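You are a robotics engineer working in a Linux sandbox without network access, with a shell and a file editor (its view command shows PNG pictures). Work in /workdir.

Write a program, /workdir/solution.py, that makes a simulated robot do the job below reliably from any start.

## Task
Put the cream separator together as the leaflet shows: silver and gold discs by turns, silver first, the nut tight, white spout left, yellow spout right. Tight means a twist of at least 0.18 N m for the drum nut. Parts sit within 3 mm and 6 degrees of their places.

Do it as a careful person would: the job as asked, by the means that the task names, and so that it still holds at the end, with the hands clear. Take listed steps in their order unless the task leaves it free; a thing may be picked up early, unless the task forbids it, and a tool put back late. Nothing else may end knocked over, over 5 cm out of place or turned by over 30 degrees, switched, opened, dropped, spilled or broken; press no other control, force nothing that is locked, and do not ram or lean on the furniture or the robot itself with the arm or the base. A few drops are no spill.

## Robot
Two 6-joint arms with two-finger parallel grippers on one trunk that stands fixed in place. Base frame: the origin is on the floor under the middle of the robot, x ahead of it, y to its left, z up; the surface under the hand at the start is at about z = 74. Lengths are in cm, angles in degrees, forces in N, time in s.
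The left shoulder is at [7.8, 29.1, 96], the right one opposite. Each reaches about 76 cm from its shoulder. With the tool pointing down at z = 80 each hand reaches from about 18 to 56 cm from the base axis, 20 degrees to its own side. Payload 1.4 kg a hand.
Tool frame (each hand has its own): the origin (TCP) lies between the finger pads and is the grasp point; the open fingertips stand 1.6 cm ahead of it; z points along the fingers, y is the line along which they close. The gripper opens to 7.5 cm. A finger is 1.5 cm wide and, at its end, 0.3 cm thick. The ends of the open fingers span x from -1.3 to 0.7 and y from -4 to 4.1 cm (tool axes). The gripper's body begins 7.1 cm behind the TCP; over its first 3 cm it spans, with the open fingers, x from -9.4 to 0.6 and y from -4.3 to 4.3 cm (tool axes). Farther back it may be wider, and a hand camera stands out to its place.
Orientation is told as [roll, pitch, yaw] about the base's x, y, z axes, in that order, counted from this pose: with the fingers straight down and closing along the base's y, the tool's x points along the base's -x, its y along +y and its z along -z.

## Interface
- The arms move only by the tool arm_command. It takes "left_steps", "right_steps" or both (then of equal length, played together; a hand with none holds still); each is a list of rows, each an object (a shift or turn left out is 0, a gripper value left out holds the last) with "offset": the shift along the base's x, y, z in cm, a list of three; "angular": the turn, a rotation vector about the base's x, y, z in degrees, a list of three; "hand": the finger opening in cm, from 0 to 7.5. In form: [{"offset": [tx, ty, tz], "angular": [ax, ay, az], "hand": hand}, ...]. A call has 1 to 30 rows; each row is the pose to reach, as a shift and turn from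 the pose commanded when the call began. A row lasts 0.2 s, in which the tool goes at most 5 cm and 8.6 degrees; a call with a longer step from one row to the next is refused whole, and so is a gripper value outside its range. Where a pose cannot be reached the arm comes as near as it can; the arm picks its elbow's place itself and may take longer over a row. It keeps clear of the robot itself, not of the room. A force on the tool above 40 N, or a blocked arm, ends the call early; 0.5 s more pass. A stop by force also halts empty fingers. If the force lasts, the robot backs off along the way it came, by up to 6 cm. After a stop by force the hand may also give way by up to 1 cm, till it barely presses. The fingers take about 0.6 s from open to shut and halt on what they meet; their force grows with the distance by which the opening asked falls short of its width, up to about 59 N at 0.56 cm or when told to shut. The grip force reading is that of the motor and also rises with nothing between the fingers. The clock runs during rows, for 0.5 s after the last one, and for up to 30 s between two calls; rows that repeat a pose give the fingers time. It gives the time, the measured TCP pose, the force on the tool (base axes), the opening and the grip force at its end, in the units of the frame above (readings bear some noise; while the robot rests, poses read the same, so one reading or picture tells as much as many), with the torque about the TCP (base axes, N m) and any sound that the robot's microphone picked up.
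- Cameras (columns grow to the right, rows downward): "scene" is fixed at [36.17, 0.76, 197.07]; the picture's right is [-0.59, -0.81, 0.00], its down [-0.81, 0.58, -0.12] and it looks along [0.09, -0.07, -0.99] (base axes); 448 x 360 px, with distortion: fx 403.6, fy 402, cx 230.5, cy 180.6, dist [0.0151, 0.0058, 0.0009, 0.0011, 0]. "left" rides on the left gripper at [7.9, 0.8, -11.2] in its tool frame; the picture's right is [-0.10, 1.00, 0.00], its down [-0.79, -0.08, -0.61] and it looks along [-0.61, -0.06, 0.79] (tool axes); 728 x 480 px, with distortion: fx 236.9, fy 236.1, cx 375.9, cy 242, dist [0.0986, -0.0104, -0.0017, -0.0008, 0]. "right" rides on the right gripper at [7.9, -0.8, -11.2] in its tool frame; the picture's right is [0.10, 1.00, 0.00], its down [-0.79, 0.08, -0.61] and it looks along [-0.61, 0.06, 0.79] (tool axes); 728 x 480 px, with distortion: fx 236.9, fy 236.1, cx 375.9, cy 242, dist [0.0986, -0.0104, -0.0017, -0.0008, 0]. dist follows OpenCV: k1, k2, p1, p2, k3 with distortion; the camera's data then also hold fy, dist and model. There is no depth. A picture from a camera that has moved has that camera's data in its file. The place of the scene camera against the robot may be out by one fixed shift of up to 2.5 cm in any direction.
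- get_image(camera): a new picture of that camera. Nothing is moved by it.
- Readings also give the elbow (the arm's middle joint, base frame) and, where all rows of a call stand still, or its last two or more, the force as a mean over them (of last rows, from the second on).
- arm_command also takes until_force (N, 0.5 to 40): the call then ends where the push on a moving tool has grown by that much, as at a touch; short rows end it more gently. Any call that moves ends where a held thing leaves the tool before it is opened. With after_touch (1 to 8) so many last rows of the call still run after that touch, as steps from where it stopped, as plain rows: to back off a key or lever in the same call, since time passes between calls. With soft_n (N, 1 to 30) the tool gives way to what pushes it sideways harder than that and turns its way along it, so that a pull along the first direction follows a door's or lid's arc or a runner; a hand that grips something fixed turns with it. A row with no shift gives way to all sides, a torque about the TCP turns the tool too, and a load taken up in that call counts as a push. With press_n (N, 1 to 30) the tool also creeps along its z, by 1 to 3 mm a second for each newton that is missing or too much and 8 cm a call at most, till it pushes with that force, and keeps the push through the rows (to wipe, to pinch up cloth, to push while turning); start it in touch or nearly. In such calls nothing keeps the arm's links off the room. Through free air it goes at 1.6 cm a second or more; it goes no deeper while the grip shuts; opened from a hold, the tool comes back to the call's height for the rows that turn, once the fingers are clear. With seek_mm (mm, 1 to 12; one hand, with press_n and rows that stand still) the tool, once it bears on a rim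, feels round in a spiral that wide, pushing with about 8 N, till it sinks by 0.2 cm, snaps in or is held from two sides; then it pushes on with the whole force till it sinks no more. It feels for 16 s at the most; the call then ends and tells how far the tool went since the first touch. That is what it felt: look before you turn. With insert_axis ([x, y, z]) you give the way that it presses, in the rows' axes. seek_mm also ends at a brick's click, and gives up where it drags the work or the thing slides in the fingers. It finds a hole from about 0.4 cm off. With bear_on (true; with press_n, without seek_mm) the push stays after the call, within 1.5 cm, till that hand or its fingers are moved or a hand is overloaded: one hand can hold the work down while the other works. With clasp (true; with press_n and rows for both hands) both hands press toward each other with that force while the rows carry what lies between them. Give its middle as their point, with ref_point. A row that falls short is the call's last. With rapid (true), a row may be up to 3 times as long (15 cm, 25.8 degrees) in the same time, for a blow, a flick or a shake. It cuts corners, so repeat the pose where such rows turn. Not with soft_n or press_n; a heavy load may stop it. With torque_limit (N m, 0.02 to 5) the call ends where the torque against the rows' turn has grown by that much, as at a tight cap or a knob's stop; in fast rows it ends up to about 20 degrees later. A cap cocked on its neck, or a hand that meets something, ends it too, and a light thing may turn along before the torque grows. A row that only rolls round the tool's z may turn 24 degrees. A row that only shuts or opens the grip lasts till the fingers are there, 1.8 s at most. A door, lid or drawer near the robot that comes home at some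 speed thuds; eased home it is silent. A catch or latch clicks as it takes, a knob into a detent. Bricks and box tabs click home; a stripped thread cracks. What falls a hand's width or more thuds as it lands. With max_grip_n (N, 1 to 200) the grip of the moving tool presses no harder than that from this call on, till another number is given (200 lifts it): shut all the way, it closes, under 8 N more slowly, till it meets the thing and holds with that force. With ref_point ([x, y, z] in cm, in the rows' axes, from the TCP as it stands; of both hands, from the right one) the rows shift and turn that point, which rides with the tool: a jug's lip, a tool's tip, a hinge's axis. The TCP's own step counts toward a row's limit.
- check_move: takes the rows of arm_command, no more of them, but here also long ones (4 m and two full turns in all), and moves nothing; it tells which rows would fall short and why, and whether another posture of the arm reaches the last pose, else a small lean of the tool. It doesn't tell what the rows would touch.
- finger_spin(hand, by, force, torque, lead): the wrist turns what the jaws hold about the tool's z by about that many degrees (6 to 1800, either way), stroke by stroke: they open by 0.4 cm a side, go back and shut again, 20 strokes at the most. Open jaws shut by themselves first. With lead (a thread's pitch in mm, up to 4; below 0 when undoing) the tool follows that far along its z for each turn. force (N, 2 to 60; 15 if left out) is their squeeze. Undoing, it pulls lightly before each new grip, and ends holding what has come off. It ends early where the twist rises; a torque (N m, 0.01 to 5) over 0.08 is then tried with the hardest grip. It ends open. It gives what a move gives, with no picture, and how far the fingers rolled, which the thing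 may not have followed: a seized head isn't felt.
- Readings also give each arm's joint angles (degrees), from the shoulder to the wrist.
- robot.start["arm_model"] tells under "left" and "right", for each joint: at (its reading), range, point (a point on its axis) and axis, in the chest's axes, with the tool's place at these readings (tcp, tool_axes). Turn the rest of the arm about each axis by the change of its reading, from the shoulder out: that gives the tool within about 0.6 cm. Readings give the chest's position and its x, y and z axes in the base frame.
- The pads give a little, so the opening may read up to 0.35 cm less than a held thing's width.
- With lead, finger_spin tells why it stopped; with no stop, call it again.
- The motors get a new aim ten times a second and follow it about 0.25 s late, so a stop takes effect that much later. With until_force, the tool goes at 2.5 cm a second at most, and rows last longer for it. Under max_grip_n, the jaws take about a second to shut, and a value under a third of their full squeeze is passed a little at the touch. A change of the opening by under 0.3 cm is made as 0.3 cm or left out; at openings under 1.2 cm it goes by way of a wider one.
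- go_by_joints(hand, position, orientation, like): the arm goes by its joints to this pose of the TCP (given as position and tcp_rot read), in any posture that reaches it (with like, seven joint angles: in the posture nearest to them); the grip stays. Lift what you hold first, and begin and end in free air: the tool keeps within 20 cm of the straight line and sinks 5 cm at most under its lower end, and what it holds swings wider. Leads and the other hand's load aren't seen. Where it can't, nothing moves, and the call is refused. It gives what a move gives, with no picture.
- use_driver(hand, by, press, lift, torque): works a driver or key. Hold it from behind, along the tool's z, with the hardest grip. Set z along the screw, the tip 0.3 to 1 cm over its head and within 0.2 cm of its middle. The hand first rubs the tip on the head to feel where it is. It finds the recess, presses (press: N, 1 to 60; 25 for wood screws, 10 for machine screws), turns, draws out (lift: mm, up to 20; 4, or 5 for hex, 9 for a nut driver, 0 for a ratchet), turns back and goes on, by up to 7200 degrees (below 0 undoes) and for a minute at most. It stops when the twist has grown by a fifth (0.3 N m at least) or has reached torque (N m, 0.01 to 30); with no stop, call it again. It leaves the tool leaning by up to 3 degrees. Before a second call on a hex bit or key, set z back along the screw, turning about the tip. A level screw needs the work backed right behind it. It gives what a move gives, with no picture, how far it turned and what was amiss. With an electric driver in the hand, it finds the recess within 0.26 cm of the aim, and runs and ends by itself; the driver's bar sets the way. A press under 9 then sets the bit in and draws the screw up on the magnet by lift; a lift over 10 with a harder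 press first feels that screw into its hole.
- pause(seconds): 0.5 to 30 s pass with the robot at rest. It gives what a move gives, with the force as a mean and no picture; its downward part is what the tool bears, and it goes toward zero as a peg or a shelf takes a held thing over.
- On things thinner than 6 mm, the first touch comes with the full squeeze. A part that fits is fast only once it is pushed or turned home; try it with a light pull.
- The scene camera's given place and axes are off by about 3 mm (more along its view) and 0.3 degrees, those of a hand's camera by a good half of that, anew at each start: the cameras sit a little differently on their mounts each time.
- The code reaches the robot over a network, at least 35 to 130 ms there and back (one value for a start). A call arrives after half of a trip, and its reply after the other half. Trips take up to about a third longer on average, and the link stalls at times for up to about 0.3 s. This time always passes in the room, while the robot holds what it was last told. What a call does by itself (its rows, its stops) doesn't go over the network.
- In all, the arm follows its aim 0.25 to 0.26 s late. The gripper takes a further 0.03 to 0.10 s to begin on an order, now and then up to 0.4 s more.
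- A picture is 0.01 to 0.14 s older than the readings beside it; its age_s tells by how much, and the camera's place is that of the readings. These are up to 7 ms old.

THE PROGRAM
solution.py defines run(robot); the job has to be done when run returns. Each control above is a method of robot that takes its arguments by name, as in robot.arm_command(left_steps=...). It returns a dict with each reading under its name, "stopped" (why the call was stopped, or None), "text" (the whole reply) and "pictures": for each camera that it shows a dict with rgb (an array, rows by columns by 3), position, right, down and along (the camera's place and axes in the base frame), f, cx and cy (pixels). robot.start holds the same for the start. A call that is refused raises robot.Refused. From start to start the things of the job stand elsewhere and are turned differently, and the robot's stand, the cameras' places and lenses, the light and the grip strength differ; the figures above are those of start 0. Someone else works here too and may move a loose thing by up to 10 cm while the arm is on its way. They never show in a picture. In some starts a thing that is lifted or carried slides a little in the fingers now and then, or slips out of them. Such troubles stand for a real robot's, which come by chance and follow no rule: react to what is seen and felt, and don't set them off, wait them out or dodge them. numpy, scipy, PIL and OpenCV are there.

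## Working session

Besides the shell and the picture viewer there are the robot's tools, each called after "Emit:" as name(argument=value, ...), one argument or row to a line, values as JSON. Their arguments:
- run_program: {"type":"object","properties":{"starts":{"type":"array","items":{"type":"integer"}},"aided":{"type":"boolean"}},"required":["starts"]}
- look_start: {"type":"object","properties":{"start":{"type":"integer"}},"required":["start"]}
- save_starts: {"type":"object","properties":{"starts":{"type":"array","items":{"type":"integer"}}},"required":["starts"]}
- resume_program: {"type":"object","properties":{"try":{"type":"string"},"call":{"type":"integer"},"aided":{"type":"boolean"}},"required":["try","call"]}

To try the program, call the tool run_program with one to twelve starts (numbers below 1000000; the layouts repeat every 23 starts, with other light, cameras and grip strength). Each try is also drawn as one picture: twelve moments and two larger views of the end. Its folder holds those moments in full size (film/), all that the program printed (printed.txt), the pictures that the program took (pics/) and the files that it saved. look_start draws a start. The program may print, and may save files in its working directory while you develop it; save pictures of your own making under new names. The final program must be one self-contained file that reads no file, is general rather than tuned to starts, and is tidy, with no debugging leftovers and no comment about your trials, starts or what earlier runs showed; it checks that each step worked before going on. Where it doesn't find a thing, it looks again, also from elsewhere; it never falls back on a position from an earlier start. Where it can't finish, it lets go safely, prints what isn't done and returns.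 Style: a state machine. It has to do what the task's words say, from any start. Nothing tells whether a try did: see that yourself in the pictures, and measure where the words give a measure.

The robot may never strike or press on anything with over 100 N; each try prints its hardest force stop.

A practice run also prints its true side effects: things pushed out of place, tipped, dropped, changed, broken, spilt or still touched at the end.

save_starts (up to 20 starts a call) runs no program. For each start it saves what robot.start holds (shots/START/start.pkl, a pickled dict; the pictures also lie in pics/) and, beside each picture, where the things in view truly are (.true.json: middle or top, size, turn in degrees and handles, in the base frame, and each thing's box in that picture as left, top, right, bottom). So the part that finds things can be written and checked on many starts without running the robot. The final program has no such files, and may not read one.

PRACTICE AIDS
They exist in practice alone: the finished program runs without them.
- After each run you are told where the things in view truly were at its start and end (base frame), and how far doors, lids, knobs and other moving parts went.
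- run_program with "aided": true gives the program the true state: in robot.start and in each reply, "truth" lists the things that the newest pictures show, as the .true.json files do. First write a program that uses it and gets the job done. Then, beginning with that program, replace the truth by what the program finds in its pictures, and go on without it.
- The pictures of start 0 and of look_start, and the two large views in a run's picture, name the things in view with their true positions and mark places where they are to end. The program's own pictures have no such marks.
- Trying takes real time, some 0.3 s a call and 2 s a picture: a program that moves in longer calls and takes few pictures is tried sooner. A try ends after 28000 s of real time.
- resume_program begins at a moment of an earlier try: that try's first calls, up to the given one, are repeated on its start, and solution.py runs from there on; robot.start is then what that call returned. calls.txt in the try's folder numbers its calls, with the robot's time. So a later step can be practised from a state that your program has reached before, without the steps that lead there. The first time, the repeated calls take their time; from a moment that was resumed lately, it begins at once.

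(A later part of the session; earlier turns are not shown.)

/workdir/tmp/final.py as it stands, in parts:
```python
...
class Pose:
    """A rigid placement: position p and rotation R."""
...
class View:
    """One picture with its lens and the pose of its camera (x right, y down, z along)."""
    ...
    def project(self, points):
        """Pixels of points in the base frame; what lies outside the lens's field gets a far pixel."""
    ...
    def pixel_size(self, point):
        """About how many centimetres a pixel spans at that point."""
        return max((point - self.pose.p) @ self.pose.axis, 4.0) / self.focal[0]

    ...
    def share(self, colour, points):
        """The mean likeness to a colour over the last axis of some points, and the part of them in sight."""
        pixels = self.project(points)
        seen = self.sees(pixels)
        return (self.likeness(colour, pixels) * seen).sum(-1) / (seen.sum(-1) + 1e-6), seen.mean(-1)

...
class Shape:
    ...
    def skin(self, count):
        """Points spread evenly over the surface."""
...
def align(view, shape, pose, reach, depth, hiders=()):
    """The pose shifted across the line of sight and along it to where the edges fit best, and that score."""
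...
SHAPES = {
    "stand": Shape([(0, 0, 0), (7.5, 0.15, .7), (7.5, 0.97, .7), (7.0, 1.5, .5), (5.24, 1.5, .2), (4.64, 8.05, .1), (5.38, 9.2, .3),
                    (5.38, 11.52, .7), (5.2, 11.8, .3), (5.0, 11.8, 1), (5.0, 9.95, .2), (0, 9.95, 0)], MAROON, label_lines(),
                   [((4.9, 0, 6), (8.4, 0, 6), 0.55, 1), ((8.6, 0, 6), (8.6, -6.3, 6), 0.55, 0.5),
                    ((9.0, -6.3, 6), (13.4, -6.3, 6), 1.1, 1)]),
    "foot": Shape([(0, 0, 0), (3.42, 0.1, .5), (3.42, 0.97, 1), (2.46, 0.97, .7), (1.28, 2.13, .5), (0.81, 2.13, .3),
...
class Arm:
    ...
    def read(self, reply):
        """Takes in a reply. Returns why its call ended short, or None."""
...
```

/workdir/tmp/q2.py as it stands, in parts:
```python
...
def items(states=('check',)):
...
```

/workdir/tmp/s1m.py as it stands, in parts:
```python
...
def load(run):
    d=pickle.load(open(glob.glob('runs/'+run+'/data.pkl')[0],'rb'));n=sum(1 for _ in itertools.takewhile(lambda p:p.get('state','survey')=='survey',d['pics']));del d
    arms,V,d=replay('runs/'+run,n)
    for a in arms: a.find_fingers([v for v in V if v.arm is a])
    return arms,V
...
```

```bash
cd /workdir && python3 dev/final.py && cp solution.py old/final_065.py && python3 -c "
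import ast;ast.parse(open('solution.py').read());import solution;print('ok')" && wc -l solution.py && grep -n -i -E "note\(|pickle|open\(|truth|practice|debug|trial" solution.py | head; diff <(cat old/src18a/*.py) <(cat src/*.py); head -30 solution.py
```

```text
2484 lines; longest 147
ok
2483 solution.py
946a947,948
>         """How it is pinched as it lies. A toppled part may lie close to others, so the fingers open less."""
>         pinch = PINCHES[self.kind]
949c951,953
<         return PINCHES[self.kind]._replace(tip=0.25, level=0.35) if self.lies_flat else PINCHES[self.kind]
---
>         if self.kind in ("foot", "plug") and self.toppled:
>             return pinch._replace(opening=pinch.width + 1.7)
>         return pinch._replace(tip=0.25, level=0.35) if self.lies_flat else pinch
1381,1382c1385,1387
<     One that stands on its head is gripped across the way in which it is to be tipped."""
<     bearing, rolls = (heading(step.posture.axis), [0]) if thing.upturned else (heading(thing.pose.axis), range(-30, 31, 15))
---
>     One that stands on its head is gripped across the way in which it is to be tipped. The foot has room for two grips."""
>     bearing, rolls = (heading(step.posture.axis), [0]) if thing.upturned else (heading(thing.pose.axis), range(-45, 46, 15))
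>     shifts = (0, -1.5) if thing.kind == "foot" else (0,)
1387c1392
<             yield abs(tilt) / 40, [Pose(R=spin(roll)) * grip for roll in rolls]
---
>             yield abs(tilt) / 40, [Pose(shift * UP, spin(roll)) * grip for roll in rolls for shift in shifts]
1403,1404c1408,1409
<             found = ease(arm, tools, pinch.opening, board + [thing.body], floor, others)
<             if found and found[0] > 0.05:
---
>             found = ease(arm, tools[1:] if thing.toppled else tools, pinch.opening, board + [thing.body], floor, others)
>             if found and found[0] > 0.05 and arm.solve(tools[0]) is not None:
1629c1634
<         self.jolted = []            # spouts that a falling part may have turned
---
>         self.jolted = []            # spouts that may have been turned since they were set
1657a1663,1666
>     @property
>     def spouts(self):
>         return [t for t in self.stack[1:] if t.shape.rods]
> 
1893c1902
<         if self.troubles[len(self.stack)] >= PATIENCE or len(self.stack) > len(STEPS):
---
>         if self.troubles[len(self.stack)] >= PATIENCE:
1894a1904,1905
>         if len(self.stack) > len(STEPS):
>             return self.check_spout if self.jolted else self.finish
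2265a2277,2278
>             if step is STEPS[-1]:
>                 self.jolted = self.spouts
2299c2312,2313
<         if abs(wrap(ring.pose.yaw - self.axis.yaw)) > 3:
---
>         if abs(off := wrap(ring.pose.yaw - self.axis.yaw)) > 3:
>             print(f"check_spout: the {ring.kind} spout is {off:.0f} degrees off")
2435c2449
<                 self.jolted = [t for t in self.stack[1:] if t.shape.rods]
---
>                 self.jolted = self.spouts
"""Assembles the cream separator: a state machine over look, pick, place and check steps."""
import copy
import itertools
from collections import Counter, namedtuple
from contextlib import suppress
from functools import cached_property

import cv2
import numpy as np
from scipy.linalg import block_diag
from scipy.ndimage import map_coordinates
from scipy.spatial.transform import Rotation

UP = np.array([0.0, 0.0, 1.0])
TOOL_DOWN = np.diag([-1.0, 1.0, -1.0])


class Trouble(Exception):
    """A step did not go as planned."""


class NoWay(Trouble):
    """An arm can't get to a place; it hasn't set out."""


# ---------------------------------------------------------------- geometry

def unit(v):
    return v / np.linalg.norm(v, axis=-1, keepdims=True)
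```

Emit:
run_program(
  starts=[211,212,213,214,215,216,217,218,219,220,221,222],
)

```text
start 211: the program ran to its end; ended at 1621 s after 982 calls; force stops 0; side effects: none; picture: runs/065_start211/film.png
truly, at the start (base frame, cm): cream separator stand middle [55.0, -13.4, 79.9], turned -91.0 degrees; drum foot middle [37.2, 10.3, 79.6], turned -84.0 degrees; silver cone disc middle [41.0, 27.8, 76.9], turned -81.0 degrees; gold cone disc middle [31.0, 34.9, 76.9], turned -81.0 degrees; silver cone disc middle [60.8, 11.5, 76.9], turned -81.0 degrees; gold cone disc middle [49.6, 29.2, 76.9], turned -81.0 degrees; silver cone disc middle [48.2, 37.8, 76.9], turned -81.0 degrees; gold cone disc middle [42.5, 19.2, 76.9], turned -81.0 degrees; silver cone disc middle [59.3, 20.4, 76.9], turned -81.0 degrees; gold cone disc middle [39.6, 36.4, 76.9], turned -81.0 degrees; silver cone disc middle [51.0, 20.7, 76.9], turned -81.0 degrees; blue neck disc middle [30.8, 17.9, 76.2], turned -61.0 degrees; drum hood middle [53.5, 5.3, 78.4], turned 83.0 degrees; white milk spout middle [34.8, -60.7, 77.6], turned 100.0 degrees; yellow cream spout middle [46.7, -37.3, 77.1], turned -88.0 degrees; float chamber middle [66.1, -35.2, 76.8], turned -158.0 degrees
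truly, at the end (base frame, cm): cream separator stand middle [38.1, -8.7, 79.9], turned -89.0 degrees; white milk spout middle [35.0, -4.9, 87.8], turned -90.0 degrees; yellow cream spout middle [35.1, -12.6, 92.2], turned -89.0 degrees; float chamber middle [35.1, -8.7, 95.8], turned -115.0 degrees; milk tank middle [35.0, -8.8, 101.3], turned 179.0 degrees; milk stopper middle [35.1, -8.8, 103.5], turned -29.0 degrees; spout drying board middle [48.5, -45.9, 75.6], turned -88.0 degrees; disc drying board middle [45.7, 22.7, 76.1], turned -81.0 degrees
carry: the left arm was stopped on its way: stopped in row 14 (left hand): the held thing left the tool; the commanded pose is now the measured one
carry: the right arm was stopped on its way: stopped in row 7 (right hand): the held thing left the tool; the commanded pose is now the measured one
The cream separator is put together.

start 212: the program ran to its end; ended at 1719 s after 979 calls; force stops 0; side effects: none; picture: runs/065_start212/film.png
truly, at the start (base frame, cm): cream separator stand middle [55.8, -9.5, 79.9], turned -101.0 degrees; drum foot middle [35.2, 11.3, 79.6], turned -143.0 degrees; silver cone disc middle [45.1, 31.7, 76.9], turned -85.0 degrees; gold cone disc middle [35.7, 39.7, 76.9], turned -85.0 degrees; silver cone disc middle [63.4, 13.9, 76.9], turned -85.0 degrees; gold cone disc middle [53.7, 32.4, 76.9], turned -85.0 degrees; silver cone disc middle [53.0, 41.1, 76.9], turned -85.0 degrees; gold cone disc middle [45.8, 23.0, 76.9], turned -85.0 degrees; silver cone disc middle [62.7, 22.8, 76.9], turned -85.0 degrees; gold cone disc middle [44.4, 40.4, 76.9], turned -85.0 degrees; silver cone disc middle [54.5, 23.8, 76.9], turned -85.0 degrees; blue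 neck disc middle [37.1, 22.3, 76.2], turned -85.0 degrees; drum hood middle [50.6, 10.4, 78.4], turned -148.0 degrees; white milk spout middle [37.9, -54.7, 77.6], turned 99.0 degrees; yellow cream spout middle [50.5, -32.4, 77.1], turned -90.0 degrees; float chamber middle [66.7, -33.9, 76.8], turned 133.0 degrees
truly, at the end (base frame, cm): cream separator stand middle [41.4, -9.5, 79.9], turned -92.0 degrees; white milk spout middle [38.6, -5.5, 87.8], turned -92.0 degrees; yellow cream spout middle [38.2, -13.2, 92.2], turned -92.0 degrees; float chamber middle [38.3, -9.4, 95.8], turned 171.0 degrees; milk tank middle [38.3, -9.3, 101.3], turned -156.0 degrees; milk stopper middle [38.3, -9.4, 103.5], turned -43.0 degrees; spout drying board middle [52.0, -41.0, 75.6], turned -90.0 degrees; disc drying board middle [49.3, 26.3, 76.1], turned -85.0 degrees
carry: the left arm was stopped on its way: stopped in row 9 (left hand): the held thing left the tool; the commanded pose is now the measured one
pick: the hood isn't where it was
The cream separator is put together.

start 213: the program ran to its end; ended at 1625 s after 943 calls; force stops 0; side effects: none; picture: runs/065_start213/film.png
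truly, at the start (base frame, cm): cream separator stand middle [53.3, -6.6, 79.9], turned -19.0 degrees; drum foot middle [36.5, 11.4, 79.6], turned -117.0 degrees; silver cone disc middle [40.1, 33.4, 76.9], turned -88.0 degrees; gold cone disc middle [31.1, 41.8, 76.9], turned -88.0 degrees; silver cone disc middle [57.6, 14.8, 76.9], turned -88.0 degrees; gold cone disc middle [48.8, 33.8, 76.9], turned -88.0 degrees; silver cone disc middle [48.5, 42.5, 76.9], turned -88.0 degrees; gold cone disc middle [40.4, 24.7, 76.9], turned -88.0 degrees; silver cone disc middle [57.3, 23.8, 76.9], turned -88.0 degrees; gold cone disc middle [39.8, 42.1, 76.9], turned -88.0 degrees; silver cone disc middle [49.1, 25.1, 76.9], turned -88.0 degrees; blue neck disc middle [26.0, 20.7, 76.0], turned 32.0 degrees; drum hood middle [46.4, 13.3, 78.4], turned -102.0 degrees; white milk spout middle [34.6, -49.1, 77.6], turned -89.0 degrees; yellow cream spout middle [46.3, -32.0, 77.1], turned -89.0 degrees; float chamber middle [67.0, -29.5, 76.8], turned 163.0 degrees
truly, at the end (base frame, cm): cream separator stand middle [38.3, -9.3, 79.9], turned -88.0 degrees; white milk spout middle [35.2, -5.5, 87.8], turned -88.0 degrees; yellow cream spout middle [35.5, -13.2, 92.2], turned -88.0 degrees; float chamber middle [35.3, -9.4, 95.8], turned -164.0 degrees; milk tank middle [35.2, -9.5, 101.3], turned -7.0 degrees; milk stopper middle [35.3, -9.4, 103.5], turned -47.0 degrees; spout drying board middle [47.9, -40.7, 75.6], turned -89.0 degrees; disc drying board middle [44.1, 27.8, 76.1], turned -88.0 degrees
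pick: the foot isn't where it was
The cream separator is put together.

start 214: the program ran to its end; ended at 1840 s after 1075 calls; force stops 0; side effects: none; picture: runs/065_start214/film.png
truly, at the start (base frame, cm): cream separator stand middle [53.7, -2.1, 79.9], turned -12.0 degrees; drum foot middle [31.0, 15.8, 79.4], turned -24.0 degrees; silver cone disc middle [46.0, 37.9, 76.9], turned -91.0 degrees; gold cone disc middle [37.4, 46.8, 76.9], turned -91.0 degrees; silver cone disc middle [62.6, 18.4, 76.9], turned -91.0 degrees; gold cone disc middle [54.7, 37.8, 76.9], turned -91.0 degrees; silver cone disc middle [54.8, 46.5, 76.9], turned -91.0 degrees; gold cone disc middle [45.9, 29.2, 76.9], turned -91.0 degrees; silver cone disc middle [62.7, 27.4, 76.9], turned -91.0 degrees; gold cone disc middle [46.1, 46.6, 76.9], turned -91.0 degrees; silver cone disc middle [54.6, 29.1, 76.9], turned -91.0 degrees; blue neck disc middle [37.2, 29.4, 76.2], turned -91.0 degrees; drum hood middle [51.6, 18.6, 78.4], turned -91.0 degrees; white milk spout middle [38.3, -45.6, 77.6], turned -2.0 degrees; yellow cream spout middle [49.1, -27.8, 77.1], turned -91.0 degrees; float chamber middle [69.1, -25.9, 76.8], turned -75.0 degrees
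truly, at the end (base frame, cm): cream separator stand middle [41.1, -7.0, 79.9], turned -87.0 degrees; white milk spout middle [38.0, -3.4, 87.8], turned -87.0 degrees; yellow cream spout middle [38.5, -11.0, 92.2], turned -86.0 degrees; float chamber middle [38.2, -7.1, 95.8], turned -45.0 degrees; milk tank middle [38.1, -7.0, 101.3], turned -106.0 degrees; milk stopper middle [38.1, -7.0, 103.5], turned -59.0 degrees; spout drying board middle [50.5, -36.5, 75.6], turned -91.0 degrees; disc drying board middle [49.7, 32.1, 76.1], turned -91.0 degrees
carry: the left arm was stopped on its way: stopped in row 20 (left hand): the held thing left the tool; the commanded pose is now the measured one
carry: the right arm was stopped on its way: stopped in row 5 (right hand): the held thing left the tool; the commanded pose is now the measured one
gauge: the bowl sits beside the axis
The cream separator is put together.

start 215: the program ran to its end; ended at 1587 s after 931 calls; force stops 0; side effects: none; picture: runs/065_start215/film.png
truly, at the start (base frame, cm): cream separator stand middle [53.0, -6.9, 79.9], turned 27.0 degrees; drum foot middle [35.2, 10.3, 79.6], turned -48.0 degrees; silver cone disc middle [47.4, 33.4, 76.9], turned -89.0 degrees; gold cone disc middle [38.5, 41.9, 76.9], turned -89.0 degrees; silver cone disc middle [64.6, 14.4, 76.9], turned -89.0 degrees; gold cone disc middle [56.1, 33.5, 76.9], turned -89.0 degrees; silver cone disc middle [55.9, 42.2, 76.9], turned -89.0 degrees; gold cone disc middle [47.6, 24.7, 76.9], turned -89.0 degrees; silver cone disc middle [64.4, 23.4, 76.9], turned -89.0 degrees; gold cone disc middle [47.2, 42.1, 76.9], turned -89.0 degrees; silver cone disc middle [56.3, 24.8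, 76.9], turned -89.0 degrees; blue neck disc middle [37.3, 21.8, 76.2], turned 132.0 degrees; drum hood middle [47.4, 13.4, 78.4], turned -144.0 degrees; white milk spout middle [37.9, -55.0, 77.6], turned 48.0 degrees; yellow cream spout middle [49.6, -32.7, 77.1], turned -89.0 degrees; float chamber middle [68.7, -30.7, 76.8], turned -152.0 degrees
truly, at the end (base frame, cm): cream separator stand middle [40.8, -8.6, 79.9], turned -91.0 degrees; white milk spout middle [37.8, -4.8, 87.8], turned -91.0 degrees; yellow cream spout middle [37.6, -12.5, 92.2], turned -91.0 degrees; float chamber middle [37.7, -8.6, 95.8], turned -111.0 degrees; milk tank middle [37.6, -8.7, 101.3], turned -17.0 degrees; milk stopper middle [37.7, -8.7, 103.5], turned -41.0 degrees; spout drying board middle [51.4, -41.3, 75.6], turned -89.0 degrees; disc drying board middle [51.3, 27.6, 76.1], turned -89.0 degrees
The cream separator is put together.

start 216: the program ran to its end; ended at 1657 s after 964 calls; force stops 0; side effects: none; picture: runs/065_start216/film.png
truly, at the start (base frame, cm): cream separator stand middle [52.1, -11.9, 79.9], turned 1.0 degrees; drum foot middle [30.1, 11.3, 79.6], turned -46.0 degrees; silver cone disc middle [41.1, 32.6, 76.9], turned -89.0 degrees; gold cone disc middle [32.3, 41.3, 76.9], turned -89.0 degrees; silver cone disc middle [58.1, 13.5, 76.9], turned -89.0 degrees; gold cone disc middle [49.8, 32.7, 76.9], turned -89.0 degrees; silver cone disc middle [49.7, 41.4, 76.9], turned -89.0 degrees; gold cone disc middle [41.2, 23.9, 76.9], turned -89.0 degrees; silver cone disc middle [58.0, 22.5, 76.9], turned -89.0 degrees; gold cone disc middle [41.0, 41.3, 76.9], turned -89.0 degrees; silver cone disc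 middle [49.9, 24.0, 76.9], turned -89.0 degrees; blue neck disc middle [32.5, 23.9, 76.2], turned -89.0 degrees; drum hood middle [47.6, 16.5, 78.4], turned -1.0 degrees; white milk spout middle [31.3, -53.7, 77.6], turned -93.0 degrees; yellow cream spout middle [45.5, -37.4, 77.1], turned -90.0 degrees; float chamber middle [65.2, -36.8, 76.8], turned 92.0 degrees
truly, at the end (base frame, cm): cream separator stand middle [36.6, -8.5, 79.9], turned -90.0 degrees; white milk spout middle [33.5, -4.7, 87.8], turned -89.0 degrees; yellow cream spout middle [33.7, -12.4, 92.2], turned -90.0 degrees; float chamber middle [33.7, -8.5, 95.8], turned 129.0 degrees; milk tank middle [33.6, -8.5, 101.3], turned -167.0 degrees; milk stopper middle [33.7, -8.6, 103.5], turned -31.0 degrees; spout drying board middle [47.0, -46.0, 75.6], turned -90.0 degrees; disc drying board middle [44.9, 26.9, 76.1], turned -90.0 degrees
pick: the left arm was stopped: stopped in row 6 (left hand): the held thing left the tool; the commanded pose is now the measured one
The cream separator is put together.

start 217: the program ran to its end; ended at 1580 s after 927 calls; force stops 0; side effects: none; picture: runs/065_start217/film.png
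truly, at the start (base frame, cm): cream separator stand middle [54.4, 1.9, 79.9], turned -78.0 degrees; drum foot middle [36.9, 17.8, 79.6], turned 138.0 degrees; silver cone disc middle [42.1, 41.8, 76.9], turned -92.0 degrees; gold cone disc middle [33.7, 50.7, 76.9], turned -92.0 degrees; silver cone disc middle [58.4, 22.0, 76.9], turned -92.0 degrees; gold cone disc middle [50.8, 41.5, 76.9], turned -92.0 degrees; silver cone disc middle [51.0, 50.2, 76.9], turned -92.0 degrees; gold cone disc middle [41.9, 33.1, 76.9], turned -92.0 degrees; silver cone disc middle [58.6, 31.0, 76.9], turned -92.0 degrees; gold cone disc middle [42.4, 50.5, 76.9], turned -92.0 degrees; silver cone disc middle [50.6, 32.8, 76.9], turned -92.0 degrees; blue neck disc middle [32.3, 31.4, 76.2], turned -88.0 degrees; drum hood middle [49.4, 20.6, 78.4], turned 59.0 degrees; white milk spout middle [32.3, -45.2, 77.6], turned -89.0 degrees; yellow cream spout middle [44.1, -28.2, 77.1], turned -89.0 degrees; float chamber middle [65.0, -26.6, 76.8], turned 62.0 degrees
truly, at the end (base frame, cm): cream separator stand middle [37.3, -5.9, 79.9], turned -91.0 degrees; white milk spout middle [34.3, -2.0, 87.8], turned -91.0 degrees; yellow cream spout middle [34.2, -9.6, 92.2], turned -91.0 degrees; float chamber middle [34.3, -5.7, 95.8], turned 96.0 degrees; milk tank middle [34.3, -5.7, 101.3], turned 151.0 degrees; milk stopper middle [34.3, -5.8, 103.5], turned -60.0 degrees; disc drying board middle [45.7, 35.9, 76.1], turned -92.0 degrees; spout drying board middle [45.7, -36.8, 75.6], turned -89.0 degrees
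The cream separator is put together.

start 218: the program ran to its end; ended at 1951 s after 1247 calls; force stops 0; side effects: none; picture: runs/065_start218/film.png
truly, at the start (base frame, cm): cream separator stand middle [55.9, -5.4, 79.9], turned 79.0 degrees; drum foot middle [40.5, 10.8, 79.6], turned 55.0 degrees; silver cone disc middle [47.9, 35.4, 76.9], turned -84.0 degrees; gold cone disc middle [38.3, 43.1, 76.9], turned -84.0 degrees; silver cone disc middle [66.7, 18.0, 76.9], turned -84.0 degrees; gold cone disc middle [56.6, 36.4, 76.9], turned -84.0 degrees; silver cone disc middle [55.6, 45.0, 76.9], turned -84.0 degrees; gold cone disc middle [48.8, 26.8, 76.9], turned -84.0 degrees; silver cone disc middle [65.7, 27.0, 76.9], turned -84.0 degrees; gold cone disc middle [47.0, 44.1, 76.9], turned -84.0 degrees; silver cone disc middle [57.5, 27.7, 76.9], turned -84.0 degrees; blue neck disc middle [40.1, 28.4, 76.2], turned -149.0 degrees; drum hood middle [50.7, 16.0, 78.4], turned -38.0 degrees; white milk spout middle [46.6, -55.6, 77.6], turned 85.0 degrees; yellow cream spout middle [50.7, -33.5, 77.1], turned -92.0 degrees; float chamber middle [69.0, -28.0, 76.8], turned -144.0 degrees
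truly, at the end (base frame, cm): cream separator stand middle [41.0, -9.3, 79.9], turned -91.0 degrees; white milk spout middle [38.0, -5.4, 87.8], turned -91.0 degrees; yellow cream spout middle [37.8, -13.1, 92.2], turned -92.0 degrees; float chamber middle [38.0, -9.2, 95.8], turned -118.0 degrees; milk tank middle [38.0, -9.2, 101.3], turned -90.0 degrees; milk stopper middle [38.0, -9.3, 103.5], turned -44.0 degrees; spout drying board middle [51.9, -42.2, 75.6], turned -92.0 degrees; disc drying board middle [52.3, 30.1, 76.1], turned -84.0 degrees
The cream separator is put together.

start 219: the program ran to its end; ended at 1693 s after 967 calls; force stops 0; side effects: none; picture: runs/065_start219/film.png
truly, at the start (base frame, cm): cream separator stand middle [53.9, -6.2, 79.9], turned -118.0 degrees; drum foot middle [36.7, 12.4, 79.6], turned -151.0 degrees; silver cone disc middle [45.8, 36.5, 76.9], turned -86.0 degrees; gold cone disc middle [36.6, 44.7, 76.9], turned -86.0 degrees; silver cone disc middle [63.8, 18.3, 76.9], turned -86.0 degrees; gold cone disc middle [54.5, 37.1, 76.9], turned -86.0 degrees; silver cone disc middle [54.0, 45.8, 76.9], turned -86.0 degrees; gold cone disc middle [46.4, 27.9, 76.9], turned -86.0 degrees; silver cone disc middle [63.2, 27.3, 76.9], turned -86.0 degrees; gold cone disc middle [45.3, 45.2, 76.9], turned -86.0 degrees; silver cone disc middle [55.0, 28.4, 76.9], turned -86.0 degrees; blue neck disc middle [32.7, 24.9, 76.1], turned -171.0 degrees; drum hood middle [52.8, 17.6, 78.4], turned -86.0 degrees; white milk spout middle [39.5, -50.3, 77.6], turned -90.0 degrees; yellow cream spout middle [51.5, -33.5, 77.1], turned -90.0 degrees; float chamber middle [69.9, -28.0, 76.8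], turned 174.0 degrees
truly, at the end (base frame, cm): cream separator stand middle [40.2, -8.1, 79.9], turned -89.0 degrees; white milk spout middle [37.0, -4.5, 87.8], turned -88.0 degrees; yellow cream spout middle [37.1, -12.1, 92.2], turned -89.0 degrees; float chamber middle [37.1, -8.2, 95.8], turned -150.0 degrees; milk tank middle [37.1, -8.2, 101.3], turned 9.0 degrees; milk stopper middle [37.1, -8.2, 103.5], turned -45.0 degrees; spout drying board middle [53.0, -42.2, 75.6], turned -90.0 degrees; disc drying board middle [50.0, 31.0, 76.1], turned -86.0 degrees
pick: the left arm was stopped: stopped in row 4 (left hand): the held thing left the tool; the commanded pose is now the measured one
The cream separator is put together.

start 220: the program ran to its end; ended at 1558 s after 919 calls; force stops 0; side effects: none; picture: runs/065_start220/film.png
truly, at the start (base frame, cm): cream separator stand middle [52.0, -7.2, 79.9], turned -179.0 degrees; drum foot middle [41.6, 14.4, 79.6], turned 82.0 degrees; silver cone disc middle [45.7, 33.8, 76.9], turned -90.0 degrees; gold cone disc middle [37.0, 42.5, 76.9], turned -90.0 degrees; silver cone disc middle [62.5, 14.5, 76.9], turned -90.0 degrees; gold cone disc middle [54.4, 33.8, 76.9], turned -90.0 degrees; silver cone disc middle [54.4, 42.5, 76.9], turned -90.0 degrees; gold cone disc middle [45.7, 25.1, 76.9], turned -90.0 degrees; silver cone disc middle [62.5, 23.5, 76.9], turned -90.0 degrees; gold cone disc middle [45.7, 42.5, 76.9], turned -90.0 degrees; silver cone disc middle [54.4, 25.1, 76.9], turned -90.0 degrees; blue neck disc middle [31.1, 24.1, 76.0], turned 89.0 degrees; drum hood middle [52.9, 10.9, 78.4], turned -103.0 degrees; white milk spout middle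 [39.5, -54.7, 77.6], turned 83.0 degrees; yellow cream spout middle [49.5, -33.2, 77.1], turned -91.0 degrees; float chamber middle [71.7, -38.5, 76.7], turned -98.0 degrees
truly, at the end (base frame, cm): cream separator stand middle [41.7, -9.5, 79.9], turned -90.0 degrees; white milk spout middle [38.7, -5.8, 87.8], turned -91.0 degrees; yellow cream spout middle [38.7, -13.4, 92.2], turned -90.0 degrees; float chamber middle [38.7, -9.5, 95.8], turned -58.0 degrees; milk tank middle [38.7, -9.5, 101.3], turned 23.0 degrees; milk stopper middle [38.7, -9.6, 103.5], turned -51.0 degrees; spout drying board middle [50.9, -41.9, 75.6], turned -91.0 degrees; disc drying board middle [49.5, 28.0, 76.1], turned -90.0 degrees
The cream separator is put together.

start 221: the program ran to its end; ended at 1626 s after 971 calls; force stops 0; side effects: none; picture: runs/065_start221/film.png
truly, at the start (base frame, cm): cream separator stand middle [53.9, 0.1, 79.9], turned -63.0 degrees; drum foot middle [27.7, 17.3, 79.6], turned 143.0 degrees; silver cone disc middle [40.7, 38.8, 76.9], turned -90.0 degrees; gold cone disc middle [32.0, 47.5, 76.9], turned -90.0 degrees; silver cone disc middle [57.5, 19.5, 76.9], turned -90.0 degrees; gold cone disc middle [49.4, 38.8, 76.9], turned -90.0 degrees; silver cone disc middle [49.4, 47.5, 76.9], turned -90.0 degrees; gold cone disc middle [40.7, 30.1, 76.9], turned -90.0 degrees; silver cone disc middle [57.5, 28.5, 76.9], turned -90.0 degrees; gold cone disc middle [40.7, 47.5, 76.9], turned -90.0 degrees; silver cone disc middle [49.4, 30.1, 76.9], turned -90.0 degrees; blue neck disc middle [27.6, 30.7, 76.2], turned -18.0 degrees; drum hood middle [47.9, 18.5, 78.4], turned -157.0 degrees; white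 milk spout middle [34.9, -44.0, 77.6], turned -90.0 degrees; yellow cream spout middle [50.5, -27.1, 77.1], turned -87.0 degrees; float chamber middle [66.8, -28.0, 76.8], turned 167.0 degrees
truly, at the end (base frame, cm): cream separator stand middle [37.5, -5.7, 79.9], turned -91.0 degrees; white milk spout middle [34.5, -1.8, 87.8], turned -91.0 degrees; yellow cream spout middle [34.5, -9.5, 92.2], turned -91.0 degrees; float chamber middle [34.6, -5.6, 95.8], turned -153.0 degrees; milk tank middle [34.6, -5.5, 101.3], turned -114.0 degrees; milk stopper middle [34.6, -5.5, 103.5], turned -52.0 degrees; disc drying board middle [44.5, 33.0, 76.1], turned -90.0 degrees; spout drying board middle [48.4, -35.9, 75.6], turned -90.0 degrees
check: the white doesn't sit right
The cream separator is put together.

start 222: the program ran to its end; ended at 1741 s after 1034 calls; force stops 0; side effects: none; picture: runs/065_start222/film.png
truly, at the start (base frame, cm): cream separator stand middle [56.2, -8.7, 79.9], turned 97.0 degrees; drum foot middle [35.0, 10.4, 79.6], turned -7.0 degrees; silver cone disc middle [45.0, 34.0, 76.9], turned -85.0 degrees; gold cone disc middle [35.6, 42.0, 76.9], turned -85.0 degrees; silver cone disc middle [63.2, 16.1, 76.9], turned -85.0 degrees; gold cone disc middle [53.6, 34.7, 76.9], turned -85.0 degrees; silver cone disc middle [52.9, 43.4, 76.9], turned -85.0 degrees; gold cone disc middle [45.6, 25.3, 76.9], turned -85.0 degrees; silver cone disc middle [62.5, 25.1, 76.9], turned -85.0 degrees; gold cone disc middle [44.3, 42.7, 76.9], turned -85.0 degrees; silver cone disc middle [54.3, 26.0, 76.9], turned -85.0 degrees; blue neck disc middle [31.0, 25.0, 76.0], turned -19.0 degrees; drum hood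 middle [47.0, 12.4, 78.4], turned -133.0 degrees; white milk spout middle [38.5, -49.2, 77.6], turned -90.0 degrees; yellow cream spout middle [53.7, -25.8, 77.1], turned 1.0 degrees; float chamber middle [73.4, -29.7, 76.6], turned 155.0 degrees
truly, at the end (base frame, cm): cream separator stand middle [41.0, -8.8, 79.9], turned -88.0 degrees; white milk spout middle [37.9, -5.1, 87.8], turned -88.0 degrees; yellow cream spout middle [38.2, -12.7, 92.2], turned -86.0 degrees; float chamber middle [37.9, -8.8, 95.8], turned -165.0 degrees; milk tank middle [37.9, -8.8, 101.3], turned -26.0 degrees; milk stopper middle [37.9, -8.8, 103.5], turned -46.0 degrees; spout drying board middle [52.0, -41.0, 75.6], turned -90.0 degrees; disc drying board middle [49.2, 28.5, 76.1], turned -86.0 degrees
carry: the left arm was stopped on its way: stopped in row 8 (left hand): the held thing left the tool; the commanded pose is now the measured one
The cream separator is put together.
```

```bash
cd /workdir && cmp solution.py old/final_065.py && cmp solution.py runs/065_start211/solution.py; cat > tmp/j.py <<'E'
import numpy as np
D={211:[(38.1,-8.7,-89),(35.0,-4.9,-90),(35.1,-12.6,-89),(35.1,-8.7),(35.0,-8.8),(35.1,-8.8)],
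212:[(41.4,-9.5,-92),(38.6,-5.5,-92),(38.2,-13.2,-92),(38.3,-9.4),(38.3,-9.3),(38.3,-9.4)],
213:[(38.3,-9.3,-88),(35.2,-5.5,-88),(35.5,-13.2,-88),(35.3,-9.4),(35.2,-9.5),(35.3,-9.4)],
214:[(41.1,-7.0,-87),(38.0,-3.4,-87),(38.5,-11.0,-86),(38.2,-7.1),(38.1,-7.0),(38.1,-7.0)],
215:[(40.8,-8.6,-91),(37.8,-4.8,-91),(37.6,-12.5,-91),(37.7,-8.6),(37.6,-8.7),(37.7,-8.7)],
216:[(36.6,-8.5,-90),(33.5,-4.7,-89),(33.7,-12.4,-90),(33.7,-8.5),(33.6,-8.5),(33.7,-8.6)],
217:[(37.3,-5.9,-91),(34.3,-2.0,-91),(34.2,-9.6,-91),(34.3,-5.7),(34.3,-5.7),(34.3,-5.8)],
218:[(41.0,-9.3,-91),(38.0,-5.4,-91),(37.8,-13.1,-92),(38.0,-9.2),(38.0,-9.2),(38.0,-9.3)],
219:[(40.2,-8.1,-89),(37.0,-4.5,-88),(37.1,-12.1,-89),(37.1,-8.2),(37.1,-8.2),(37.1,-8.2)],
220:[(41.7,-9.5,-90),(38.7,-5.8,-91),(38.7,-13.4,-90),(38.7,-9.5),(38.7,-9.5),(38.7,-9.6)],
221:[(37.5,-5.7,-91),(34.5,-1.8,-91),(34.5,-9.5,-91),(34.6,-5.6),(34.6,-5.5),(34.6,-5.5)],
222:[(41.0,-8.8,-88),(37.9,-5.1,-88),(38.2,-12.7,-86),(37.9,-8.8),(37.9,-8.8),(37.9,-8.8)]}
L=lambda a:np.array([np.cos(np.radians(a)),np.sin(np.radians(a))])
args=[]
for s,(st,w,y,*r) in D.items():
    ax=np.array(st[:2])-3.0*L(st[2]+90)
    P=[np.array(w[:2])-3.85*L(w[2]+180),np.array(y[:2])-3.85*L(y[2])]+[np.array(x) for x in r]
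    print(s,'mm',[round(10*float(np.linalg.norm(p-ax)),1) for p in P],'deg',w[2]-st[2],y[2]-st[2]);args.append('%d:%.1f,%.1f'%(s,*ax))
open('tmp/args','w').write(' '.join(args))
E
python3 tmp/j.py; cat dev/discs.py; ls runs/065_start211 runs/065_start211/pics | head -20; ls runs/065_start211/pics | wc -l; head -5 runs/065_start211/calls.txt
```

```text
211 mm [1.0, 0.7, 0.5, 1.1, 0.5] deg -1 0
212 mm [0.8, 0.8, 1.0, 1.4, 1.0] deg 0 0
213 mm [0.7, 0.8, 0.1, 1.4, 0.1] deg 0 0
214 mm [1.3, 1.3, 1.1, 1.6, 1.6] deg 0 1
215 mm [1.2, 1.7, 1.1, 2.5, 1.8] deg 0 0
216 mm [0.6, 1.1, 1.0, 0.0, 1.4] deg 1 0
217 mm [0.7, 1.0, 1.5, 1.5, 0.5] deg 0 0
218 mm [0.7, 0.7, 0.5, 0.5, 0.5] deg 0 -1
219 mm [2.1, 1.9, 1.1, 1.1, 1.1] deg 1 0
220 mm [1.6, 0.5, 0.0, 0.0, 1.0] deg -1 0
221 mm [0.7, 0.7, 1.1, 1.8, 1.8] deg 0 0
222 mm [0.5, 0.8, 1.5, 1.5, 1.5] deg 0 2
"""For clean runs: crops of the disc stack just before the hood goes on. usage: discs.py batch start:x,y ..."""
import sys,glob,json,os
sys.path.insert(0,'/workdir')
import numpy as np,cv2
import importlib.util
sp=importlib.util.spec_from_file_location('S','/workdir/tmp/final.py');S=importlib.util.module_from_spec(sp);sp.loader.exec_module(S)
tiles=[]
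for a in sys.argv[2:]:
    st,xy=a.split(':');x,y=map(float,xy.split(','))
    best=[]
    fs=sorted(glob.glob('/workdir/runs/%s_start%s/pics/*.json'%(sys.argv[1],st)))
    for f in fs[60:]:
        j=json.load(open(f))
        if 'position' not in j or np.linalg.norm(np.array(j['position'])-[x,y,88])>30: continue
        im=cv2.imread(f[:-5]+'.png')
        v=S.View(dict(j,rgb=im[...,::-1]))
        pose=S.Pose((x,y,74+14.65))
        p2,sc=S.align(v,S.SHAPES['neck'],pose,2.0,1.0)
        blue=v.share(S.BLUE,p2(S.SHAPES['neck'].skin(60)))[0]
        if blue>0.5 and sc>0.15:
            el=np.degrees(np.arcsin(S.unit(v.pose.p-p2.p)[2]))
            best.append((el,f,v,p2,im))
            if len(best)>=4: break
    el,f,v,p2,im=min(best,key=lambda b:b[0])
    c=v.project(p2.p-[0,0,1.2]);r=4.2/v.pixel_size(p2.p)
    M=np.array([[160/r,0,160-c[0]*160/r],[0,160/r,160-c[1]*160/r]])
    t=cv2.warpAffine(im,M,(320,320),flags=cv2.INTER_CUBIC)
    cv2.putText(t,'%s %s el%.0f'%(st,os.path.basename(f)[:3],el),(3,14),0,0.5,(0,255,0),1);tiles.append(t)
while len(tiles)%4: tiles.append(tiles[0]*0)
cv2.imwrite('/workdir/tmp/a.png',np.vstack([np.hstack(tiles[i:i+4]) for i in range(0,len(tiles),4)]))
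runs/065_start211:
calls.txt
film
film.png
pics
printed.txt
solution.py

runs/065_start211/pics:
000_left.json
000_left.png
000_right.json
000_right.png
000_scene.json
000_scene.png
004_left.json
004_left.png
006_left.json
006_left.png
009_left.json
436
1 2.7 s arm_command
2 5.2 s arm_command
3 5.3 s get_image
4 8.1 s arm_command
5 8.2 s get_image
```

```bash
cd /workdir && export OMP_NUM_THREADS=1 OPENBLAS_NUM_THREADS=1 && cp solution.py tmp/final.py && cat > tmp/hid.py <<'E'
"""Crops of the float in its chamber, and of the nut on the hood, as last seen."""
import sys,glob,json,os
import numpy as np,cv2,importlib.util
sp=importlib.util.spec_from_file_location('S','/workdir/tmp/final.py');S=importlib.util.module_from_spec(sp);sp.loader.exec_module(S)
tiles=[]
for a in sys.argv[1:]:
    st,xy=a.split(':');x,y=map(float,xy.split(','))
    fs=sorted(glob.glob('/workdir/runs/065_start%s/pics/*.json'%st),key=lambda f:int(os.path.basename(f).split('_')[0]))
    for kind,z,col,rad in (('float',20.8,S.RED,7),('nut',18.2,S.BRASS,4)):
        t=np.zeros((210,210,3),np.uint8)
        for f in fs[::-1][:170]:
            j=json.load(open(f))
            if 'position' not in j or np.linalg.norm(np.array(j['position'])-[x,y,74+z])>24: continue
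            im=cv2.imread(f[:-5]+'.png');v=S.View(dict(j,rgb=im[...,::-1]))
            try: p2,sc=S.align(v,S.SHAPES[kind],S.Pose((x,y,74+z)),2.0,1.0)
            except Exception: continue
            if sc>0.2 and v.share(col,p2(S.SHAPES[kind].skin(60)))[0]>0.7:
                if kind=='nut' and int(os.path.basename(f).split('_')[0])>last-110: continue
                last=int(os.path.basename(f).split('_')[0])
                c=v.project(p2.p+[0,0,.5]);r=rad/v.pixel_size(p2.p)
                t=cv2.warpAffine(im,np.array([[105/r,0,105-c[0]*105/r],[0,105/r,105-c[1]*105/r]]),(210,210),flags=cv2.INTER_CUBIC);break
        cv2.putText(t,'%s %s %s'%(st,kind,os.path.basename(f)[:4]),(3,14),0,0.5,(0,255,0),1);tiles.append(t)
cv2.imwrite('/workdir/tmp/b.png',np.vstack([np.hstack(tiles[i:i+6]) for i in range(0,len(tiles),6)]))
E
(timeout 500 python3 dev/discs.py 065 $(cat tmp/args) > tmp/o1.txt 2>&1 & timeout 500 python3 tmp/hid.py $(cat tmp/args) > tmp/o2.txt 2>&1; wait); tail -5 tmp/o1.txt tmp/o2.txt; ls -la tmp/a.png tmp/b.png
```

```text
-rw-r--r-- 1 agent agent 1653494 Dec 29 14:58 tmp/a.png
-rw-r--r-- 1 agent agent 1414061 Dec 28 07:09 tmp/b.png
tail: option used in invalid context -- 5
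```

View /workdir/tmp/a.png

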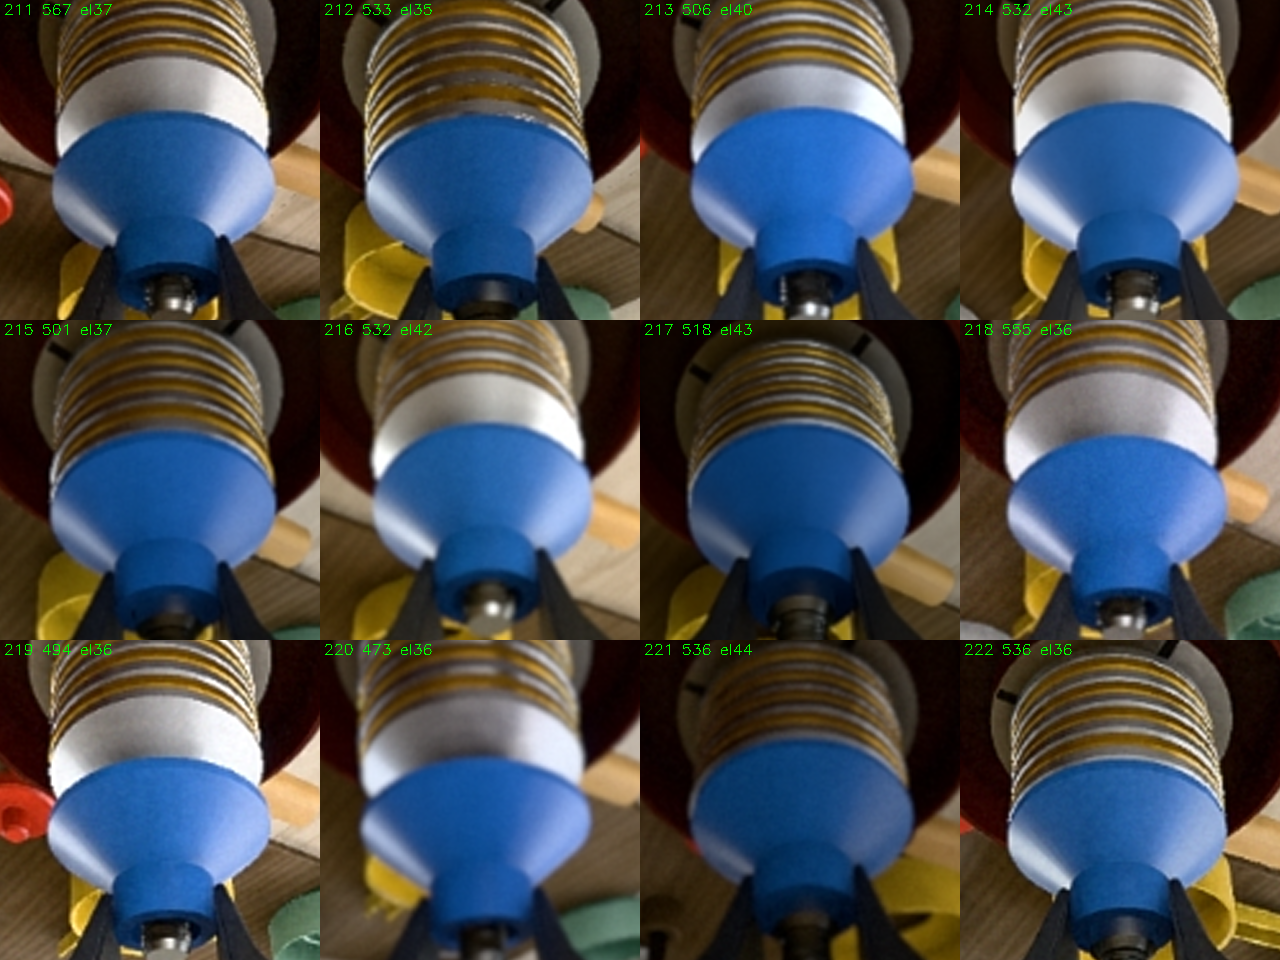

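```bash
cd /workdir && cat tmp/o1.txt tmp/o2.txt | tail; export OMP_NUM_THREADS=1; cat > tmp/hid2.py <<'E'
"""Crops of the last picture in which the red float shows on the stack's axis, and of the nut as the white spout is brought."""
import sys,glob,json,os
import numpy as np,cv2,importlib.util
sp=importlib.util.spec_from_file_location('S','/workdir/tmp/final.py');S=importlib.util.module_from_spec(sp);sp.loader.exec_module(S)
tiles=[]
def crop(f,p,rad):
    j=json.load(open(f));im=cv2.imread(f[:-5]+'.png')
    C=np.array(j['position']);c=(np.array(p)-C)@np.array([j['right'],j['down'],j['along']]).T
    if c[2]<3: return None
    u=np.array([j['cx'],j['cy']])+j['f']*c[:2]/c[2];r=rad*j['f']/c[2]
    return cv2.warpAffine(im,np.array([[105/r,0,105-u[0]*105/r],[0,105/r,105-u[1]*105/r]]),(210,210),flags=cv2.INTER_CUBIC)
for a in sys.argv[1:]:
    st,xy=a.split(':');x,y=map(float,xy.split(','))
    fs=sorted(glob.glob('/workdir/runs/065_start%s/pics/*.json'%st),key=lambda f:int(os.path.basename(f).split('_')[0]))
    near=[f for f in fs if 'scene' not in f and np.linalg.norm(np.array(json.load(open(f))['position'])-[x,y,95])<23]
    reds=[]
    for f in near[-45:]:
        t=crop(f,(x,y,96),7)
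        if t is not None:
            b,g,r=t[45:165,45:165].astype(float).transpose(2,0,1)
            if ((r>2.2*g)&(r>2.2*b)&(r>110)).mean()>0.15: reds.append((f,t))
    f,t=reds[-1] if reds else (near[-1],np.zeros((210,210,3),np.uint8))
    cv2.putText(t,'%s %s'%(st,os.path.basename(f)[:4]),(3,14),0,0.5,(0,255,0),1)
    left=[g for g in near if 'left' in g and int(os.path.basename(g).split('_')[0])<int(os.path.basename(f).split('_')[0])-60]
    n=np.array([int(os.path.basename(g).split('_')[0]) for g in near]);k=[i for i in range(3,len(n)) if n[i]-n[i-1]>0 and all(5<=d<=9 for d in np.diff(n[i-3:i+1]))]
    g=near[min(k[-1]+1,len(near)-1)] if k else left[-1]
    u=crop(g,(x,y,92.6),5);cv2.putText(u,'%s %s'%(st,os.path.basename(g)[:4]),(3,14),0,0.5,(0,255,0),1)
    tiles+=[u,t]
cv2.imwrite('/workdir/tmp/b.png',np.vstack([np.hstack(tiles[i:i+6]) for i in range(0,len(tiles),6)]))
E
timeout 200 python3 tmp/hid2.py $(cat tmp/args); ls -la tmp/b.png; sed -n 560,640p runs/065_start215/calls.txt | tr '\n' ';' | cut -c1-1800
```

```text
-rw-r--r-- 1 agent agent 1414061 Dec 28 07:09 tmp/b.png
560 917.0 s arm_command;561 922.9 s arm_command;562 923.0 s get_image;563 924.0 s arm_command;564 926.2 s arm_command;565 931.9 s arm_command;566 932.7 s arm_command;567 933.9 s arm_command;568 939.6 s arm_command;569 939.7 s get_image;570 940.7 s arm_command;571 942.7 s arm_command;572 948.4 s arm_command;573 949.2 s arm_command;574 950.4 s arm_command;575 956.0 s arm_command;576 956.1 s get_image;577 957.2 s arm_command;578 959.2 s arm_command;579 964.8 s arm_command;580 965.6 s arm_command;581 966.8 s arm_command;582 972.5 s arm_command;583 972.6 s get_image;584 973.6 s arm_command;585 975.6 s arm_command;586 981.2 s arm_command;587 982.0 s arm_command;588 983.2 s arm_command;589 988.9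 s arm_command;590 989.0 s get_image;591 990.0 s arm_command;592 992.0 s arm_command;593 997.6 s arm_command;594 998.5 s arm_command;595 999.6 s arm_command;596 1005.3 s arm_command;597 1005.4 s get_image;598 1006.4 s arm_command;599 1008.4 s arm_command;600 1014.1 s arm_command;601 1014.9 s arm_command;602 1016.1 s arm_command;603 1021.7 s arm_command;604 1021.8 s get_image;605 1022.8 s arm_command;606 1024.8 s arm_command;607 1030.5 s arm_command;608 1031.2 s arm_command;609 1032.4 s arm_command;610 1038.0 s arm_command;611 1038.1 s get_image;612 1039.2 s arm_command;613 1041.2 s arm_command;614 1046.8 s arm_command;615 1047.6 s arm_command;616 1048.8 s arm_command;617 1054.4 s arm_command;618 1054.5 s get_image;619 1055.5 s arm_command;620 1057.5 s arm_command;621 1063.2 s arm_command;622 1063.9 s arm_command;623 1065.1 s arm_command;624 1070.8 s arm_command;625 1070.8 s get_image;626 1071.9 s arm_command;627 1074.1 s arm_command;628 1079.7 s arm_command;629 1080.5 s arm_command;630 1081.7 s arm_command;631 1087.4 s arm_command;632 1087.5 s get_image;633 1088.5 s arm_command;634 1090
Traceback (most recent call last):
  File "/workdir/tmp/hid2.py", line 29, in <module>
    cv2.imwrite('/workdir/tmp/b.png',np.vstack([np.hstack(tiles[i:i+6]) for i in range(0,len(tiles),6)]))
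                                                ~~~~~~~~~^^^^^^^^^^^^^^
    return _nx.concatenate(arrs, 1, dtype=dtype, casting=casting)
           ~~~~~~~~~~~~~~~^^^^^^^^^^^^^^^^^^^^^^^^^^^^^^^^^^^^^^^
ValueError: all the input arrays must have same number of dimensions, but the array at index 0 has 3 dimension(s) and the array at index 2 has 1 dimension(s)
```

```bash
cd /workdir && export OMP_NUM_THREADS=1 && rm tmp/b.png && python3 - <<'E'
s=open('tmp/hid2.py').read()
i=s.index("    left=[");j=s.index("    u=crop")
s=s[:i]+'''    L=[g for g in fs if 'scene' not in g];n=np.array([int(os.path.basename(g).split('_')[0]) for g in L])
    k=[i for i in range(5,len(n)) if all(d==7 for d in np.diff(n[i-5:i+1]))][-1]
    g=L[k+1]
    print(st,'strokes end',n[k-2:k+4])
'''+s[j:]
open('tmp/hid2.py','w').write(s)
E
timeout 200 python3 tmp/hid2.py $(cat tmp/args); ls -la tmp/b.png
```

```text
Traceback (most recent call last):
  File "/workdir/tmp/hid2.py", line 25, in <module>
    k=[i for i in range(5,len(n)) if all(d==7 for d in np.diff(n[i-5:i+1]))][-1]
      ~~~~~~~~~~~~~~~~~~~~~~~~~~~~~~~~~~~~~~~~~~~~~~~~~~~~~~~~~~~~~~~~~~~~~~^^^^
IndexError: list index out of range
ls: cannot access 'tmp/b.png': No such file or directory
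```

```bash
cd /workdir && export OMP_NUM_THREADS=1 && ls runs/065_start211/pics/*.json | xargs -n1 basename | sed 's/.json//;s/left/l/;s/right/r/' | tail -105 | tr '\n' ' '; python3 - <<'E'
s=open('tmp/hid2.py').read()
s=s.replace("all(d==7 for d in np.diff(n[i-5:i+1]))][-1]","all(6<=d<=9 for d in np.diff(n[i-5:i+1]))][-1]")
open('tmp/hid2.py','w').write(s)
E
echo; timeout 200 python3 tmp/hid2.py $(cat tmp/args); ls -la tmp/b.png
```

```text
484_l 488_l 490_l 497_l 501_l 511_l 515_l 518_l 524_l 527_l 535_l 545_l 549_l 551_l 557_l 560_l 567_l 573_l 577_l 581_l 583_l 588_l 592_l 601_l 607_l 611_l 615_l 617_l 622_l 626_l 628_l 639_l 646_r 648_r 655_r 664_r 672_r 679_r 686_r 694_r 701_r 708_r 716_r 723_r 730_r 737_r 745_r 752_r 759_r 766_r 774_r 782_r 795_r 802_r 804_r 809_r 813_r 816_r 825_r 831_r 835_r 837_r 841_r 843_r 848_r 852_r 857_r 863_r 867_r 869_r 873_r 876_r 881_r 885_r 891_r 895_r 897_r 899_r 903_r 907_r 910_r 915_r 918_r 920_r 924_r 929_r 933_r 937_r 941_r 947_r 954_r 956_r 959_r 961_r 963_r 965_r 969_r 973_r 978_r 982_r 988_r 990_r 994_r 996_r 998_r 
211 strokes end [766 774 782 795 802 804]
212 strokes end [742 749 756 766 771 774]
213 strokes end [707 715 722 727 729 734]
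214 strokes end [706 713 721 751 758 787]
215 strokes end [698 706 713 718 720 725]
216 strokes end [750 758 765 776 781 783]
217 strokes end [729 736 742 744 749 753]
218 strokes end [769 776 784 814 822 831]
219 strokes end [714 721 728 756 761 763]
220 strokes end [680 687 694 699 701 707]
221 strokes end [741 748 754 756 761 764]
222 strokes end [755 762 770 800 807 814]
Traceback (most recent call last):
  File "/workdir/tmp/hid2.py", line 30, in <module>
    cv2.imwrite('/workdir/tmp/b.png',np.vstack([np.hstack(tiles[i:i+6]) for i in range(0,len(tiles),6)]))
                                                ~~~~~~~~~^^^^^^^^^^^^^^
    return _nx.concatenate(arrs, 0, dtype=dtype, casting=casting)
           ~~~~~~~~~~~~~~~^^^^^^^^^^^^^^^^^^^^^^^^^^^^^^^^^^^^^^^
ValueError: all the input arrays must have same number of dimensions, but the array at index 0 has 1 dimension(s) and the array at index 1 has 3 dimension(s)
ls: cannot access 'tmp/b.png': No such file or directory
```

```bash
cd /workdir && export OMP_NUM_THREADS=1 && python3 - <<'E'
s=open('tmp/hid2.py').read()
s=s.replace("g=L[k+1]","g=[h for h in L[k-3:k+2] if h in near and crop(h,(x,y,92.6),5) is not None][-1]")
s=s.replace("    print(st,'strokes end',n[k-2:k+4])\n","")
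open('tmp/hid2.py','w').write(s)
E
timeout 200 python3 tmp/hid2.py $(cat tmp/args); ls -la tmp/b.png
```

```text
-rw-r--r-- 1 agent agent 1581402 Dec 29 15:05 tmp/b.png
```

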